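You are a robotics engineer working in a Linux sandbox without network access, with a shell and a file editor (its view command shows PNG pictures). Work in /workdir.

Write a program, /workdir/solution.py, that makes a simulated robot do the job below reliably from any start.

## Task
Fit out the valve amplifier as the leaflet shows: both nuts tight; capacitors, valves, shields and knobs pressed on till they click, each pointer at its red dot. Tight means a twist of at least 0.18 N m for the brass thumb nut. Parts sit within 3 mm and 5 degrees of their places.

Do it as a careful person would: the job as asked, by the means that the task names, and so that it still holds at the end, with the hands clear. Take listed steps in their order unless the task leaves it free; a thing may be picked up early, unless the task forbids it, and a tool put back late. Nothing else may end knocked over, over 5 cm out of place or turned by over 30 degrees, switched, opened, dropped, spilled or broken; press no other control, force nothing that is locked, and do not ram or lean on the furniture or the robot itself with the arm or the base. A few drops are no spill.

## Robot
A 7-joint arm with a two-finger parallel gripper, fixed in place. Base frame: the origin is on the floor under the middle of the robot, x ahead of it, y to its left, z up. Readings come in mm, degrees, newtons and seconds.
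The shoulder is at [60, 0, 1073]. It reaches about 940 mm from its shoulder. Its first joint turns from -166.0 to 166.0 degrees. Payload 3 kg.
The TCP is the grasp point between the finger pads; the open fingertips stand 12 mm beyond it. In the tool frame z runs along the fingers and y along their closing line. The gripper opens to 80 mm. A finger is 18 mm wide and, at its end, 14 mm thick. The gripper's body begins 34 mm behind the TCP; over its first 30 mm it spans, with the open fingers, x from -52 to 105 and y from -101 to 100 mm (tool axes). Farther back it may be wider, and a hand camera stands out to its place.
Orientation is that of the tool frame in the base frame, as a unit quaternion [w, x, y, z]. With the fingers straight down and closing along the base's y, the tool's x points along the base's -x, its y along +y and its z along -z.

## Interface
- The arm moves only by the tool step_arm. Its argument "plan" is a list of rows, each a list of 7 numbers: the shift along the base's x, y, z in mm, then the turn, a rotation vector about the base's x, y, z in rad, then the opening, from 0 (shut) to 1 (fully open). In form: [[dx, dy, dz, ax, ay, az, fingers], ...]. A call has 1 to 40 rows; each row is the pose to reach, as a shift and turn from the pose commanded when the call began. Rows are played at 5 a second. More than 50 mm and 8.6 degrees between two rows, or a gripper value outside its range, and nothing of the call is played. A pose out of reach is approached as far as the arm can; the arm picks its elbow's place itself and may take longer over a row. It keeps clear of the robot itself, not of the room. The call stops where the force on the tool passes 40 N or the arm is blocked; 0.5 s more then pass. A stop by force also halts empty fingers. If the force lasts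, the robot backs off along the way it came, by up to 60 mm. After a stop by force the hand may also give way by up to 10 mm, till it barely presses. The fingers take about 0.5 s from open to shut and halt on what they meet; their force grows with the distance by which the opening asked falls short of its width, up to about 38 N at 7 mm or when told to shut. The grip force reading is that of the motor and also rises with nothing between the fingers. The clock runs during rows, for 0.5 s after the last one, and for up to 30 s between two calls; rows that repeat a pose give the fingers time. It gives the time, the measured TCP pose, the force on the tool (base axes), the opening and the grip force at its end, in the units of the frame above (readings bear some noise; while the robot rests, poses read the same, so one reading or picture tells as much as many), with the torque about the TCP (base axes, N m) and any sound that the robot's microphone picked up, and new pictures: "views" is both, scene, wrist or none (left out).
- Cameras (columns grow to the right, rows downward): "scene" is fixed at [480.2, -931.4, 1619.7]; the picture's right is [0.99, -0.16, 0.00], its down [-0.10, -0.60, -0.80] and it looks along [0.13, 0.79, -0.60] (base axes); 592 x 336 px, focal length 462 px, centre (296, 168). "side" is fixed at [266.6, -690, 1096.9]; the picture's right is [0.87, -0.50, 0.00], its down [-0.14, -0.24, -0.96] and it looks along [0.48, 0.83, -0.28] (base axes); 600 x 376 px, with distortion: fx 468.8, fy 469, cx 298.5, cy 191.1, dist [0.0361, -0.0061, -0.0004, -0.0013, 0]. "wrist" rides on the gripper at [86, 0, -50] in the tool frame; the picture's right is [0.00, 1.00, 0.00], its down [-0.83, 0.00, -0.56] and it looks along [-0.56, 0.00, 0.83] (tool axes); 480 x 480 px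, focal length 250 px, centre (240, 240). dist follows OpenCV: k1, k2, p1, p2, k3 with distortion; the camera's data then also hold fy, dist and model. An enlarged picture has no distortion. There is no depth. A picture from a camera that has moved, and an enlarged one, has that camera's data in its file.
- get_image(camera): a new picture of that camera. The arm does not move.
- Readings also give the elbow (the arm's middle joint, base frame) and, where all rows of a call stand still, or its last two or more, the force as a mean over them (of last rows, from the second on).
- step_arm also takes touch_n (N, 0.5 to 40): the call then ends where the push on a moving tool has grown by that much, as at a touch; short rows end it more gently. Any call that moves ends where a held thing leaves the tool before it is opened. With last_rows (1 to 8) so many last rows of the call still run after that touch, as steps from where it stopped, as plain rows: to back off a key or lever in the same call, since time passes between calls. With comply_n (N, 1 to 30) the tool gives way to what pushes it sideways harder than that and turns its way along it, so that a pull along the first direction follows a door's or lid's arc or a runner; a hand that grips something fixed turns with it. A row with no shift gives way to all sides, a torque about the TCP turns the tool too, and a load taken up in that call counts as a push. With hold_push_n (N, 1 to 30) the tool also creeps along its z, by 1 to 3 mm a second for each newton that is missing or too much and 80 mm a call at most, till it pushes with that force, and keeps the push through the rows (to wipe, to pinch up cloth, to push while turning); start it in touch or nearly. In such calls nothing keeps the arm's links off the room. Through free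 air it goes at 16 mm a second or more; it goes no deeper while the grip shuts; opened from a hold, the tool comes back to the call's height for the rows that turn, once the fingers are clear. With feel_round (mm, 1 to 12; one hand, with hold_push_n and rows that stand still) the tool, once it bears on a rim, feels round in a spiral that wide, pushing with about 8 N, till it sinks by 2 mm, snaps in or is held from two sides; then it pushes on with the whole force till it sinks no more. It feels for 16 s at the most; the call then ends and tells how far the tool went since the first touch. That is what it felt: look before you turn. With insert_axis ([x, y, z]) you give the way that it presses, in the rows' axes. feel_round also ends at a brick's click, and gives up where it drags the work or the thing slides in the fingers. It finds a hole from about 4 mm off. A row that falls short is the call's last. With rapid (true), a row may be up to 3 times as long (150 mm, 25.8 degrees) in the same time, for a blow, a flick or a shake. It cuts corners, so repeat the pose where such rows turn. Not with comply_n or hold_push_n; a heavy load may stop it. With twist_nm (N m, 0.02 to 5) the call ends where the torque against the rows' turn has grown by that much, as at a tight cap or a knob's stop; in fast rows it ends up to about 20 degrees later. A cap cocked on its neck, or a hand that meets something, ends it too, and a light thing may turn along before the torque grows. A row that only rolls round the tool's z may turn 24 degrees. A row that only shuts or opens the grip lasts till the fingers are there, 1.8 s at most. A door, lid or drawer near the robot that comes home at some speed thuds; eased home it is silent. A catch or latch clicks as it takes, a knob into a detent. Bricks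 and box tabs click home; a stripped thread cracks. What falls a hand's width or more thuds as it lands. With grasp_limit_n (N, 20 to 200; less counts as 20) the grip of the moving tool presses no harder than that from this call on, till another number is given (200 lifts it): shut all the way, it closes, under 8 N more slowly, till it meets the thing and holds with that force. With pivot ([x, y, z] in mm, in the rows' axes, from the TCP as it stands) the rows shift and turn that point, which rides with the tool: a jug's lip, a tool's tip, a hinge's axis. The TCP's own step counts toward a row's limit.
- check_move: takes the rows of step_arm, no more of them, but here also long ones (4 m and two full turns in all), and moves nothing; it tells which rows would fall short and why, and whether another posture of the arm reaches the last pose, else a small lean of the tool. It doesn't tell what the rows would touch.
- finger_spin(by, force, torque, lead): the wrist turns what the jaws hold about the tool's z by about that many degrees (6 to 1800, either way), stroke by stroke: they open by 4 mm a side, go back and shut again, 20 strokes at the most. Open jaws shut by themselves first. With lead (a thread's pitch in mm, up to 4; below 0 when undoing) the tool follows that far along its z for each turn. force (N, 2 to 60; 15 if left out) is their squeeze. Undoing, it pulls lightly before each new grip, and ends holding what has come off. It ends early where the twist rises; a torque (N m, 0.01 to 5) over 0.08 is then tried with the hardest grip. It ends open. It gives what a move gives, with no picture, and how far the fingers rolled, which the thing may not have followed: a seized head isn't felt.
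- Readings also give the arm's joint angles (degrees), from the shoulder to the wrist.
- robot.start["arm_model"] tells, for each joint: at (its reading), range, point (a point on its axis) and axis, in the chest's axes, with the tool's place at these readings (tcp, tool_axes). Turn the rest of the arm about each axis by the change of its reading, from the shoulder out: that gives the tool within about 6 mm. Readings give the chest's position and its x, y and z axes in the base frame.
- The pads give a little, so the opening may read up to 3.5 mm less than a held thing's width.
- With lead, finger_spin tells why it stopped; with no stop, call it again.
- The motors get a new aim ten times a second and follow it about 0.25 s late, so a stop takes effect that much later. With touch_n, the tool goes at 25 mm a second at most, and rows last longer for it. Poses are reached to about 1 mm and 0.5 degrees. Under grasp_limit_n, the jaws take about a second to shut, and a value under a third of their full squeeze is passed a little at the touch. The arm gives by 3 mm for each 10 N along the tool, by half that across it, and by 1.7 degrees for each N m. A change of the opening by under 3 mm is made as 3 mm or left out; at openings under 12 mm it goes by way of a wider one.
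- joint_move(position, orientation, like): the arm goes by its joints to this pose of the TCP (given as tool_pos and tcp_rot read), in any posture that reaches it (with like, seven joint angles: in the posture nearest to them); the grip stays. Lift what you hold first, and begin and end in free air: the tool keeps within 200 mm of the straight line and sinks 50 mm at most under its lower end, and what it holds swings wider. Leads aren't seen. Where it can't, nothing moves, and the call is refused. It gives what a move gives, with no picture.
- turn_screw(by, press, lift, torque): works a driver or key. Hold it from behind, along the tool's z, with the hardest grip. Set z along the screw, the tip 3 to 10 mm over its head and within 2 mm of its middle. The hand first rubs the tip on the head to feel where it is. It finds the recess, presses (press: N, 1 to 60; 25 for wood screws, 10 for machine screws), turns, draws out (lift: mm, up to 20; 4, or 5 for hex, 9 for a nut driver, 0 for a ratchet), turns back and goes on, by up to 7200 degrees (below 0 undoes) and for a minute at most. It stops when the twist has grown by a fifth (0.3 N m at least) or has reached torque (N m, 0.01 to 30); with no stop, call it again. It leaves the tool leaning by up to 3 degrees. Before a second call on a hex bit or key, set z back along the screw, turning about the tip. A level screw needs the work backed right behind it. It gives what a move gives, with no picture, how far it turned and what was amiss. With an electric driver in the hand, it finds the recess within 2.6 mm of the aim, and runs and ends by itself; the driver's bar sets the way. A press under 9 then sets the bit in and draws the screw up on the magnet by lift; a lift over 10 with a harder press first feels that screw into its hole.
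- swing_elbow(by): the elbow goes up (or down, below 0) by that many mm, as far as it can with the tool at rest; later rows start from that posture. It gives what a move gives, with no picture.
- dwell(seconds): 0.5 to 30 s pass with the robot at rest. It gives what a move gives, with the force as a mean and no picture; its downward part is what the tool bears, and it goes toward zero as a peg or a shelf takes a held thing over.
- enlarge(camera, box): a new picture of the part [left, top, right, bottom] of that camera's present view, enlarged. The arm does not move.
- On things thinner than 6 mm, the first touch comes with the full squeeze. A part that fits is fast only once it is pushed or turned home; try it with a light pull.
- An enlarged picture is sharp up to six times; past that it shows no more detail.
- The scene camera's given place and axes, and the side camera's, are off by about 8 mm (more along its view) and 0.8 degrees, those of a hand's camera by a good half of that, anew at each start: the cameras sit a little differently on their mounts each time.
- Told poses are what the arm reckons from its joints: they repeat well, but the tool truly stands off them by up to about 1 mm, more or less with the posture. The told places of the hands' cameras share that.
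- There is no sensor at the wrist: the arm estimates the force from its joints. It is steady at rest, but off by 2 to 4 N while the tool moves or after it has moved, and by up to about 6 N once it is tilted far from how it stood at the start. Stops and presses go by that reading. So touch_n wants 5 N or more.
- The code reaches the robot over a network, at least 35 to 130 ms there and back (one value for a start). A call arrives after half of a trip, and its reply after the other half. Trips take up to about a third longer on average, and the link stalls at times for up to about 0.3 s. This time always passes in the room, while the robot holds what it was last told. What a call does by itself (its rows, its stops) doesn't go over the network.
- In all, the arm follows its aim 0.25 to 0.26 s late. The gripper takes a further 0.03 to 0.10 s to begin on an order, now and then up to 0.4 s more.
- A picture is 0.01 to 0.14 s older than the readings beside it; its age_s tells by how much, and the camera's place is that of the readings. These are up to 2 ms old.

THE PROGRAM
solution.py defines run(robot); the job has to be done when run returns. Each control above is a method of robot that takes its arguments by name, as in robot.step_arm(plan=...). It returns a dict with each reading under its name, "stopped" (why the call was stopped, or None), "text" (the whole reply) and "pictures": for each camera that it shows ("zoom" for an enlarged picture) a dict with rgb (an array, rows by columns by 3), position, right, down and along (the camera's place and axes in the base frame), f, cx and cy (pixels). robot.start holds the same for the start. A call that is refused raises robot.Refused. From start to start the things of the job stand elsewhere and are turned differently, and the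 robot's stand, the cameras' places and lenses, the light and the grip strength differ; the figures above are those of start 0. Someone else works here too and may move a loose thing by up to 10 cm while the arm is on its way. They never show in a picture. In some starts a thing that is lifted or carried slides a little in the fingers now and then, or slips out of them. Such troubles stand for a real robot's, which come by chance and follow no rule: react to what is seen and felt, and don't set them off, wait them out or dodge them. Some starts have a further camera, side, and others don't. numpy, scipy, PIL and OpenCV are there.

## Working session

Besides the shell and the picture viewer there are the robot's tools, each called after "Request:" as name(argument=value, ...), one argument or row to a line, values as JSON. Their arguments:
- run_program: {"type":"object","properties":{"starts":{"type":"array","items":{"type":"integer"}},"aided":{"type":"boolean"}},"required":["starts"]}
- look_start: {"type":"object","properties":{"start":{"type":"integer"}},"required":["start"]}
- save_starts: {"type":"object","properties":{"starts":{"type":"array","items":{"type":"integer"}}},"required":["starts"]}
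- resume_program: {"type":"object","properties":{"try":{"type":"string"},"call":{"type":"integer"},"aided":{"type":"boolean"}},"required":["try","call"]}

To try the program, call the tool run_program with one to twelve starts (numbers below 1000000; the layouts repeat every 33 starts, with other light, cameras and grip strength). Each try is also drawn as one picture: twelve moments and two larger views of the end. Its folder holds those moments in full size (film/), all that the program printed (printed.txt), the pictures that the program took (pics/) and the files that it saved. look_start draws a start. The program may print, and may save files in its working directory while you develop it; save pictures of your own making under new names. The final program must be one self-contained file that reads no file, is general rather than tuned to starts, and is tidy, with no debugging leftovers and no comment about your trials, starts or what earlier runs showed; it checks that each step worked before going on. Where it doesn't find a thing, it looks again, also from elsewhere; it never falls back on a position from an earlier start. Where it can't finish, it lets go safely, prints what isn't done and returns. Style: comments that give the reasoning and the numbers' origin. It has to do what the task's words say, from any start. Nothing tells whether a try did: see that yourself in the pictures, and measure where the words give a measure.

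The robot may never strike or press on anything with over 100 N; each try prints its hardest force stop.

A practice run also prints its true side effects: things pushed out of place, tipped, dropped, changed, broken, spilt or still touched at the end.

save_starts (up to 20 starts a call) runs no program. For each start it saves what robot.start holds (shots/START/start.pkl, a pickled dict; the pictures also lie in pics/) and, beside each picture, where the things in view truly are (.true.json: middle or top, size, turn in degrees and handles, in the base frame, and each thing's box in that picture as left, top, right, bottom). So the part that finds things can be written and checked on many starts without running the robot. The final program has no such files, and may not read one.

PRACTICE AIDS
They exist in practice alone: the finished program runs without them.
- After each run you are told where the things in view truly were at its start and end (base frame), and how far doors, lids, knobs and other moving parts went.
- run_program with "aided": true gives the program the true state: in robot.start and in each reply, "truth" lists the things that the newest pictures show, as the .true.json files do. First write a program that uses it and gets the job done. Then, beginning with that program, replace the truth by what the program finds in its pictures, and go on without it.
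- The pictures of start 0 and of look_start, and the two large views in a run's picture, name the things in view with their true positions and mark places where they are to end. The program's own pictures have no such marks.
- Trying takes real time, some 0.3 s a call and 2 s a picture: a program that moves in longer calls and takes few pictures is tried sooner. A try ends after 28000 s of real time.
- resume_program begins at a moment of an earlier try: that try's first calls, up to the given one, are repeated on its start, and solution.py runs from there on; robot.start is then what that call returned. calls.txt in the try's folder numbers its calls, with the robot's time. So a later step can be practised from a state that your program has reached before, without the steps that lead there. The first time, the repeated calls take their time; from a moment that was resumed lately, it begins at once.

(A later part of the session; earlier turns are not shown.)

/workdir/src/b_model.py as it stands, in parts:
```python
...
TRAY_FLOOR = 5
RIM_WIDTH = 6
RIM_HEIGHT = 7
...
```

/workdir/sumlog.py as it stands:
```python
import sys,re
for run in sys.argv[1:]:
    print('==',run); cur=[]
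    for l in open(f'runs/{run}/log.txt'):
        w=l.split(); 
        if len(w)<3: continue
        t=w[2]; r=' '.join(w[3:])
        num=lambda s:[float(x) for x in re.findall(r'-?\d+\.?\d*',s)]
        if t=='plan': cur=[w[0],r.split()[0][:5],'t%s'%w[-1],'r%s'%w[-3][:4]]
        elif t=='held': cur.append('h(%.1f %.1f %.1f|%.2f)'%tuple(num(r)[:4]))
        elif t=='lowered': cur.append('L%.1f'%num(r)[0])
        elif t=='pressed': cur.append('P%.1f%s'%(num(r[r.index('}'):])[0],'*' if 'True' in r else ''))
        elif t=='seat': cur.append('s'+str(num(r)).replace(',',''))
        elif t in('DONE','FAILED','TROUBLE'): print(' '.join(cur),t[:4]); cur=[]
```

```bash
cd /workdir; sed -i 's/^RIM_WIDTH = 6/RIM_WIDTH = 5/' src/b_model.py; python3 sumlog.py 017_start2 017_start1 | cut -c1-170; grep -E " (over|deck|down) " runs/017_start2/log.txt | sed -n '1,12p;40,60p' | cut -c1-150; grep -n "finger_spin" runs/017_start2/raw.txt | head -4 | cut -c1-620; grep -E "feel_round" runs/01[789]*/raw.txt | head -3 | cut -c1-700; grep -h -o "\['stopped[^]]*\]" runs/0[12]*/raw.txt | sed 's/[0-9.]\+/N/g' | sort | uniq -c | sort -rn | cut -c1-330 | head -12; cat tmp/shapes.py | head -20
```

```text
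== 017_start2
15 trans t0 r12.9 h(-0.1 -0.3 -0.1|0.81) h(0.3 -0.6 0.3|0.78) L-0.1 s[0.14 0.64 0.14 0.83] DONE
32 trans t0 r13.0 h(0.4 -1.1 -0.2|0.83) h(0.5 -1.2 -0.1|0.80) L-1.2 s[-0.16 -0.37 0.33 0.8] DONE
49 clamp t0 r18.4 h(-1.0 0.9 -0.4|0.97) h(-0.1 0.3 0.3|0.93) L36.6 s[0.31 -0.59 0.26 0.96] DONE
66 clamp t0 r25.0 h(0.3 -0.8 0.3|0.98) TROU
80 clamp t0 r25.0 h(0.2 -1.1 0.5|0.98) h(-0.2 -0.8 0.3|0.86) L35.1 s[-0.35 0.63 0.26 0.93] DONE
97 thumb t0 r12.1 h(-0.3 -0.6 0.8|0.99) h(-0.8 -0.3 0.7|0.99) L49.2 s[0.55 -1.2 -1.13 0.98] DONE
126 thumb t0 r17.4 h(-0.5 -0.5 0.9|0.99) h(-0.6 -0.4 0.8|0.98) L49.1 s[0.59 -0.05 -1.08 0.93] DONE
155 capac t0 r15.2 h(-0.8 0.4 -0.1|0.96) h(-0.8 0.4 -0.2|0.96) L12.0 P10.7 P9.7 P-0.2* s[0.69 0.85 1.38 0.28] DONE
175 capac t-5 r13.1 h(-1.2 0.6 -0.1|0.93) h(-1.3 0.7 -0.2|0.86) L12.1 P11.1 P9.0 P3.4 s[-0.66 0.68 -1.47 0.33] FAIL
195 power t0 r13.6 h(0.2 0.5 -1.2|0.93) h(-2.8 1.9 1.0|0.91) L9.3 P1.9* s[0.68 0.22 -0.26 0.89] DONE
214 power t0 r13.0 h(-1.8 2.0 0.3|0.89) h(-3.4 2.5 0.2|0.85) L9.7 P2.1* s[0.28 0.37 -0.87 0.87] DONE
233 recti t0 r12.0 h(-0.7 1.3 -0.5|0.83) h(-1.1 1.4 -2.4|0.83) L9.5 P2.3* s[1.58 -0.34 -1.21 0.87] DONE
252 small t-5 r12.3 h(-4.0 2.4 -1.5|0.86) h(-0.7 0.5 -3.1|0.95) L6.4 P-0.1* s[0.75 0.41 -2.34 0.89] DONE
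271 small t0 r10.8 h(-0.6 0.2 0.9|0.76) h(-5.7 2.9 -2.1|0.94) L9.1 P1.5* s[0.24 -0.11 -3.76 0.95] DONE
290 small t0 r14.7 h(1.2 0.4 0.7|0.76) h(-4.7 2.1 2.2|0.82) L6.2 P0.1* s[0.48 -0.44 -2.17 0.88] DONE
309 shiel t0 r10.7 h(-0.5 -0.2 0.1|0.57) h(0.4 -0.7 0.3|0.63) L7.5 P7.5 P7.5 P-0.2* s[0.11 0.04 -0.16 0.96] DONE
329 shiel t-5 r13.4 TROU
338 shiel t-5 r13.4 h(0.3 -1.2 -4.5|0.60) h(-0.8 0.1 -2.3|0.52) L56.8 P55.5 P7.4 P-1.6* s[-0.44 -0.29 -0.37 0.98] DONE
360 shiel t0 r12.1 h(-0.5 -0.3 0.1|0.92) h(-0.3 -0.4 -0.1|0.94) L7.2 P6.7 P5.0 P-2.1* s[-0.88 -0.4 -0.71 0.91] DONE
380 knob t0 r13.7 TROU
387 knob t0 r13.7 h(-4.8 4.5 3.0|0.98) h(-4.9 4.6 2.6|0.84) L4.8 P3.5* s[0.76 -0.08 -0.28 1.0 0.34] DONE
407 knob t0 r9.31 h(-3.8 2.2 2.2|0.98) h(1.8 -0.5 -11.6|0.76) L3.9 P2.8* s[0.24 0.37 -0.67 0.94 6.93] DONE
427 knob t-15 r5.19 h(-2.0 1.4 2.1|0.92) h(-2.3 1.8 2.5|0.98) L4.1 P3.1* s[0.6 0.39 -0.62 0.93 7.52] DONE
== 017_start1
11 trans t0 r11.9 h(0.1 -0.2 -0.5|0.81) TROU
25 trans t0 r12.4 h(0.3 -0.3 -0.3|0.79) h(0.4 -0.5 -0.0|0.91) L-0.1 s[-0.77 -0.08 0.33 0.91] DONE
42 trans t0 r13.1 h(-0.1 -0.7 -0.0|0.93) h(-0.1 -0.6 -0.0|0.93) L-0.5 s[-0.7 -0.28 0.32 0.89] DONE
59 clamp t0 r16.8 h(0.1 0.4 0.1|0.99) h(0.0 0.4 0.1|0.90) L36.6 s[-0.24 -0.21 0.4 0.95] DONE
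76 clamp t0 r25.0 h(-0.1 0.2 -0.1|0.99) h(0.3 -0.1 0.1|0.97) L36.2 s[0.02 0.32 0.36 0.97] DONE
93 thumb t0 r17.2 h(-0.4 -0.0 0.8|1.00) h(-0.6 2.2 0.8|1.00) L51.5 s[0.31 -0.84 -1.11 0.99] DONE
122 thumb t0 r18.5 h(-0.5 -0.1 0.7|1.00) TROU
136 thumb t0 r25.0 TROU
143 thumb t0 r25.0 h(-1.1 0.8 -2.5|0.73) h(-0.8 0.6 -2.3|0.79) L54.8 L42.2 s[0.41 0.17 -1.4 0.54] DONE
172 capac t0 r15.1 h(-0.9 0.7 -0.2|0.93) h(-0.9 0.7 -0.2|0.93) L12.5 P10.9 P9.7 P3.4 s[-0.09 1.03 0.58 0.28] FAIL
192 capac t-20 r10.3 h(-1.1 -0.0 0.3|0.87) h(-1.3 0.1 0.7|0.83) L12.2 P11.3 P10.6 P0.5* s[-0.0 0.95 1.75 0.4] DONE
212 power t0 r14.9 h(-0.4 -0.0 -2.8|0.72) h(-1.3 0.4 -0.1|0.77) L7.9 P4.5 P0.4* s[0.16 0.4 -0.48 0.94] DONE
232 power t0 r15.3 h(-1.8 1.2 0.6|0.76) h(-1.2 1.0 -0.6|0.86) L9.1 P5.1 P1.2* s[0.63 0.23 -0.56 0.82] DONE
252 recti t-5 r15.4 h(0.4 -0.1 -3.0|0.78) h(0.4 -0.2 -2.6|0.94) L6.9 P1.2* s[0.65 0.55 0.15 0.82] DONE
271 small t-5 r12.1 h(1.4 -0.2 -4.5|0.98) h(-1.1 0.4 -9.6|0.95) L8.1 P0.1* s[-0.13 0.33 -0.68 0.98] DONE
290 small t0 r11.8 h(-1.4 0.3 3.3|1.00) h(-5.3 1.5 -0.5|0.92) L8.5 P0.5* s[0.17 0.0 -2.01 0.96] DONE
309 small t0 r12.3 h(-2.0 0.9 3.7|0.97) h(-2.3 0.9 3.2|1.00) L7.5 P1.3* s[-0.21 0.16 -1.7 0.94] DONE
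328 shiel t0 r10.7 h(0.5 -0.6 0.1|0.98) h(0.6 -0.7 -0.0|0.99) L0.8 P-0.3* s[-0.64 0.02 -0.07 0.96] DONE
347 shiel t-5 r12.7 h(0.4 -0.3 0.1|0.99) h(0.7 -0.4 -0.0|0.99) L7.7 P7.5 P6.6 P-0.3* s[-1.25 -0.09 -0.11 0.95] DONE
367 shiel t0 r15.6 h(0.6 -0.5 0.2|0.99) h(0.8 -0.6 0.1|1.00) L7.4 P7.3 P6.9 P-0.9* s[-1.15 -0.29 -0.01 0.99] DONE
387 knob t0 r14.3 TROU
394 knob t0 r14.2 TROU
401 knob t0 r14.3 TROU
408 knob t0 r14.0 TROU
  20     84 down [-0.03 -0.07  0.38] 0.27 [-0.07  0.34 -0.  ] None
  25     91 deck [-0.93 -0.26 -0.06  0.05] 0.96
  28     94 over [ 0.21  0.03 -0.25] -0.48 [-0.2   0.67 -0.  ] [0.1, 1.2, -3.3]
  37    112 down [0.04 0.19 0.33] -0.17 [ 0.18 -0.32 -0.  ] None
  42    121 deck [ 1.46  0.01  0.21 -0.08] 0.99
  45    125 over [-0.39 -0.1   0.82] -0.17 [-0.16 -0.32  0.  ] [0.2, -0.1, -3.4]
  54    143 down [ 0.14 -0.03  0.47] -0.15 [-0.06 -0.1   0.  ] None
  59    151 deck [-1.61 -0.24 -0.05  0.04] 0.90
  62    154 over [ 0.33 -0.23  0.24] -0.13 [ 0.13 -0.34 -0.  ] [0.6, -0.1, -0.5]
  71    169 down [ 0.42 -0.15  0.05] 0.14 [0.22 0.05 0.  ] None
  85    191 down [0.14 0.39 0.23] 0.32 [-0.07  0.34 -0.  ] None
  90    200 deck [ 1.61  0.11  0.15 -0.03] 0.97
 284    828 over [ 0.38 -0.59 -0.34] -0.35 [0.22 0.07 0.  ] [-0.9, -0.1, 0.6]
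 295    847 down [-0.15  0.9  -0.3 ] 0.06 [0.14 0.08 0.  ] None
 300    855 deck [ 0.34 -0.09  0.33  0.01] 0.96
 303    860 over [ 0.32 -0.32  0.16] -0.29 [-0.03 -0.25  0.  ] [-0.8, -0.7, 0.5]
 314    879 down [0.04 0.26 0.38] -0.05 [ 0.11 -0.03 -0.  ] None
 319    887 deck [-0.98 -0.03 -0.05 -0.07] 0.85
 322    891 over [ 0.21 -0.31  0.12] -0.17 [-0.12  0.34 -0.  ] [-0.7, -0.5, -0.6]
 334    917 down [ 0.81 -0.44 -0.41] 0.04 [ 0.04 -5.01 -0.  ] None
 343    929 down [0.44 0.36 0.5 ] 0.01 [-0.24 -5.11  0.01] None
 348    938 deck [ 0.86 -0.03 -0.04 -0.27] 0.96
 351    942 over [ 0.22 -0.67  0.34] 0.03 [ 0.19 -5.15 -0.01] [0.2, -0.9, -0.1]
 365    976 down [-0.63  0.69  0.13] -0.08 [0.15 0.07 0.  ] None
 370    984 deck [ 0.51 -0.01 -0.04 -0.01] 0.91
 373    988 over [-0.04 -0.42  0.46] -0.04 [-0.12  0.32 -0.  ] [0.1, -0.7, 0.7]
 393   1030 down [ 0.13  0.46 -0.07] -0.20 [-0.28  0.16 -0.  ] None
 398   1038 deck [-2.14 -0.15 -0.05  0.24] 0.93
 401   1042 over [-0.09 -0.28 -0.07] 0.02 [0.11 0.12 0.  ] [0.2, -0.2, -0.8]
 413   1067 down [-0.39 -0.61  0.3 ] 0.07 [ 0.3 -0.2 -0. ] None
 418   1075 deck [ 0.41  0.09  0.02 -0.01] 0.96
 421   1080 over [-0.09 -0.3   0.55] -0.10 [ 0.12 -0.3  -0.  ] [1.3, -1.1, -1.8]
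 433   1108 down [-0.31  0.13  0.03] -0.17 [  0.04 -15.01  -0.01] None
112:112 293.5 finger_spin {'by': 1080, 'force': 20, 'torque': 0.25, 'lead': 1.0} [728.4, -101.8, 853.2] F[1.0, 0.3, -1.1] T[0.04, 0.24, 0.04] g41.6 j[16.6, 42.3, -29.4, 96.0, 26.1, 49.0, 110.4] ['fingers rolled: 1030.0', 'strokes: 7']
113:113 353.9 finger_spin {'by': 1080, 'force': 40, 'torque': 0.25, 'lead': 1.0} [728.6, -102.1, 850.5] F[0.3, -0.6, -0.2] T[0.15, 0.11, 0.11] g41.2 j[13.9, 41.4, -26.1, 96.6, 23.6, 47.4, 112.5] ['fingers rolled: 900.0', 'strokes: 6']
114:114 387.7 finger_spin {'by': 1080, 'force': 40, 'torque': 0.25, 'lead': 1.0} [727.8, -102.6, 850.4] F[-0.1, -0.8, -0.1] T[0.2, 0.15, 0.13] g40.7 j[-12.3, 37.7, 3.9, 97.8, -3.2, 44.3, -33.7] ['fingers rolled: 234.0', 'strokes: 4', 'stopped: the twist at the wrist rose to the torque asked for']
141:141 487.2 finger_spin {'by': 1080, 'force': 20, 'torque': 0.25, 'lead': 1.0} [726.7, 128.1, 854.9] F[0.2, 0.6, -1.1] T[0.06, 0.11, 0.03] g40.9 j[28.0, 39.4, -19.6, 97.0, 17.4, 45.6, 114.9] ['fingers rolled: 1030.0', 'strokes: 7']
runs/017_start1/raw.txt:158 439.9 step_arm {'insert_axis': [0, 0, -1], 'hold_push_n': 10, 'feel_round': 3} [670.2, 284.7, 848.9] F[1.6, -1.2, 1.3] T[0.06, 0.12, -0.04] g25.8 j[21.4, 37.4, 4.1, 98.7, -3.9, 43.4, -2.4] ['the tool went since the first touch: [-3.6, -1.3, -12.7]', 'stopped in row 8: it sank and bears again, or is held from two sides; the commanded pose is now the measured one']
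runs/017_start1/raw.txt:189 537.4 step_arm {'insert_axis': [0, 0, -1], 'hold_push_n': 30, 'feel_round': 3} [675.6, 144.9, 840.3] F[-1.3, -0.3, 1.4] T[0.07, -0.08, -0.08] g23.7 j[15.1, 31.5, -1.2, 111.7, -9.5, 33.3, 1.6] ['the tool went since the first touch: [-5.5, 3.3, -6.5]', 'stops so far: 1, the hardest at 40 N', 'stopped in row 8: it sank and bears again, or is held from two sides; the commanded pose is now the measured one']
runs/017_start1/raw.txt:209 572.6 step_arm {'insert_axis': [0, 0, -1], 'hold_push_n': 30, 'feel_round': 3} [676.9, 204.0, 838.3] F[-1.1, -1.2, 1.2] T[0.3, 0.07, 0.28] g23.9 j[2.8, 33.1, 14.7, 120.1, -1.8, 5.7, -26.8] ['the tool went since the first touch: [-1.4, 1.4, -10.3]', 'heard: snap', 'stops so far: 1, the hardest at 40 N', 'stopped in row 8: it sank and bears again, or is held from two sides; the commanded pose is now the measured one']
      6 ['stopped in row N: the held thing left the tool; the commanded pose is now the measured one']
N=None
SH=dict(
transformer=[(29,0,1,1),(29,12,-1,0),(29,24.3,1,1),(29,36,0,N),(4,36,1,N)],
disc=[(20,0,0,0),(20,8,0,N),(3.5,8,1,N)],
nut=[(13.9,5,0,0),(13.9,15,0,N),(3.2,15,1,N)],
knob=[(12,0,1,1),(12,18.5,0,N),(10.7,20,N,N)],
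capacitor=[(12.4,0,1,1),(12.4,38.7,-1,N),(12.4,42.3,1,1),(12.4,48.7,0,N),(11.2,50,N,N),(9.4,50,-1,N)],
shield=[(12.9,0,0,0),(12.9,62,0,N),(6.8,62,1,N)],
power=[(14.3,0,1,N),(14.3,5,N,N),(15.4,7,N,1),(15.4,29,N,N),(14.5,30,N,0),(14.5,71,N,0),(9,79,N,0),(2,83,N,N)],
rectifier=[(14.3,0,1,N),(14.3,5,N,N),(15.4,7,N,1),(15.4,29,N,N),(14,32,N,0),(18.3,55,N,0),(13.5,81,N,0),(8,89,N,0),(2,93,N,N)],
small=[(10.9,0,1,1),(10.9,5,N,N),(10.3,7,N,0),(10.3,46,N,0),(6,53,N,0),(1.5,57,N,N)])
POS=dict(transformer=(800.3,-146.4),disc=(720.4,-145.5),nut=(656.2,-160.4),knob=(599.8,-196.3),capacitor=(803.2,357.6),shield=(599.2,357.6),power=(735.2,357.6),rectifier=(735.2,501.6),small=(667.2,357.6))
NAMES={'ring transformer':'transformer','clamp disc':'disc','small valve':'small','valve shield':'shield','rectifier valve':'rectifier','power valve':'power','can capacitor':'capacitor'}
def truth_parts(T):
    out=[];seen=set()
    for t in T:
        k=(t['name'],tuple(t['centre']))
        if t['name'] in NAMES and k not in seen: seen.add(k); out.append((NAMES[t['name']],np.array(t['centre'][:2])))
    tr=[p for k,p in out if k=='transformer']; di=[p for k,p in out if k=='disc']
    c=np.mean(tr,0); e=(tr[0]-tr[1])/104*np.sign(tr[0][1]-tr[1][1]); a=(c-np.mean(di,0))/80; a=(a+[e[1],-e[0]]); a/=np.linalg.norm(a); e=np.array([-a[1],a[0]])
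```

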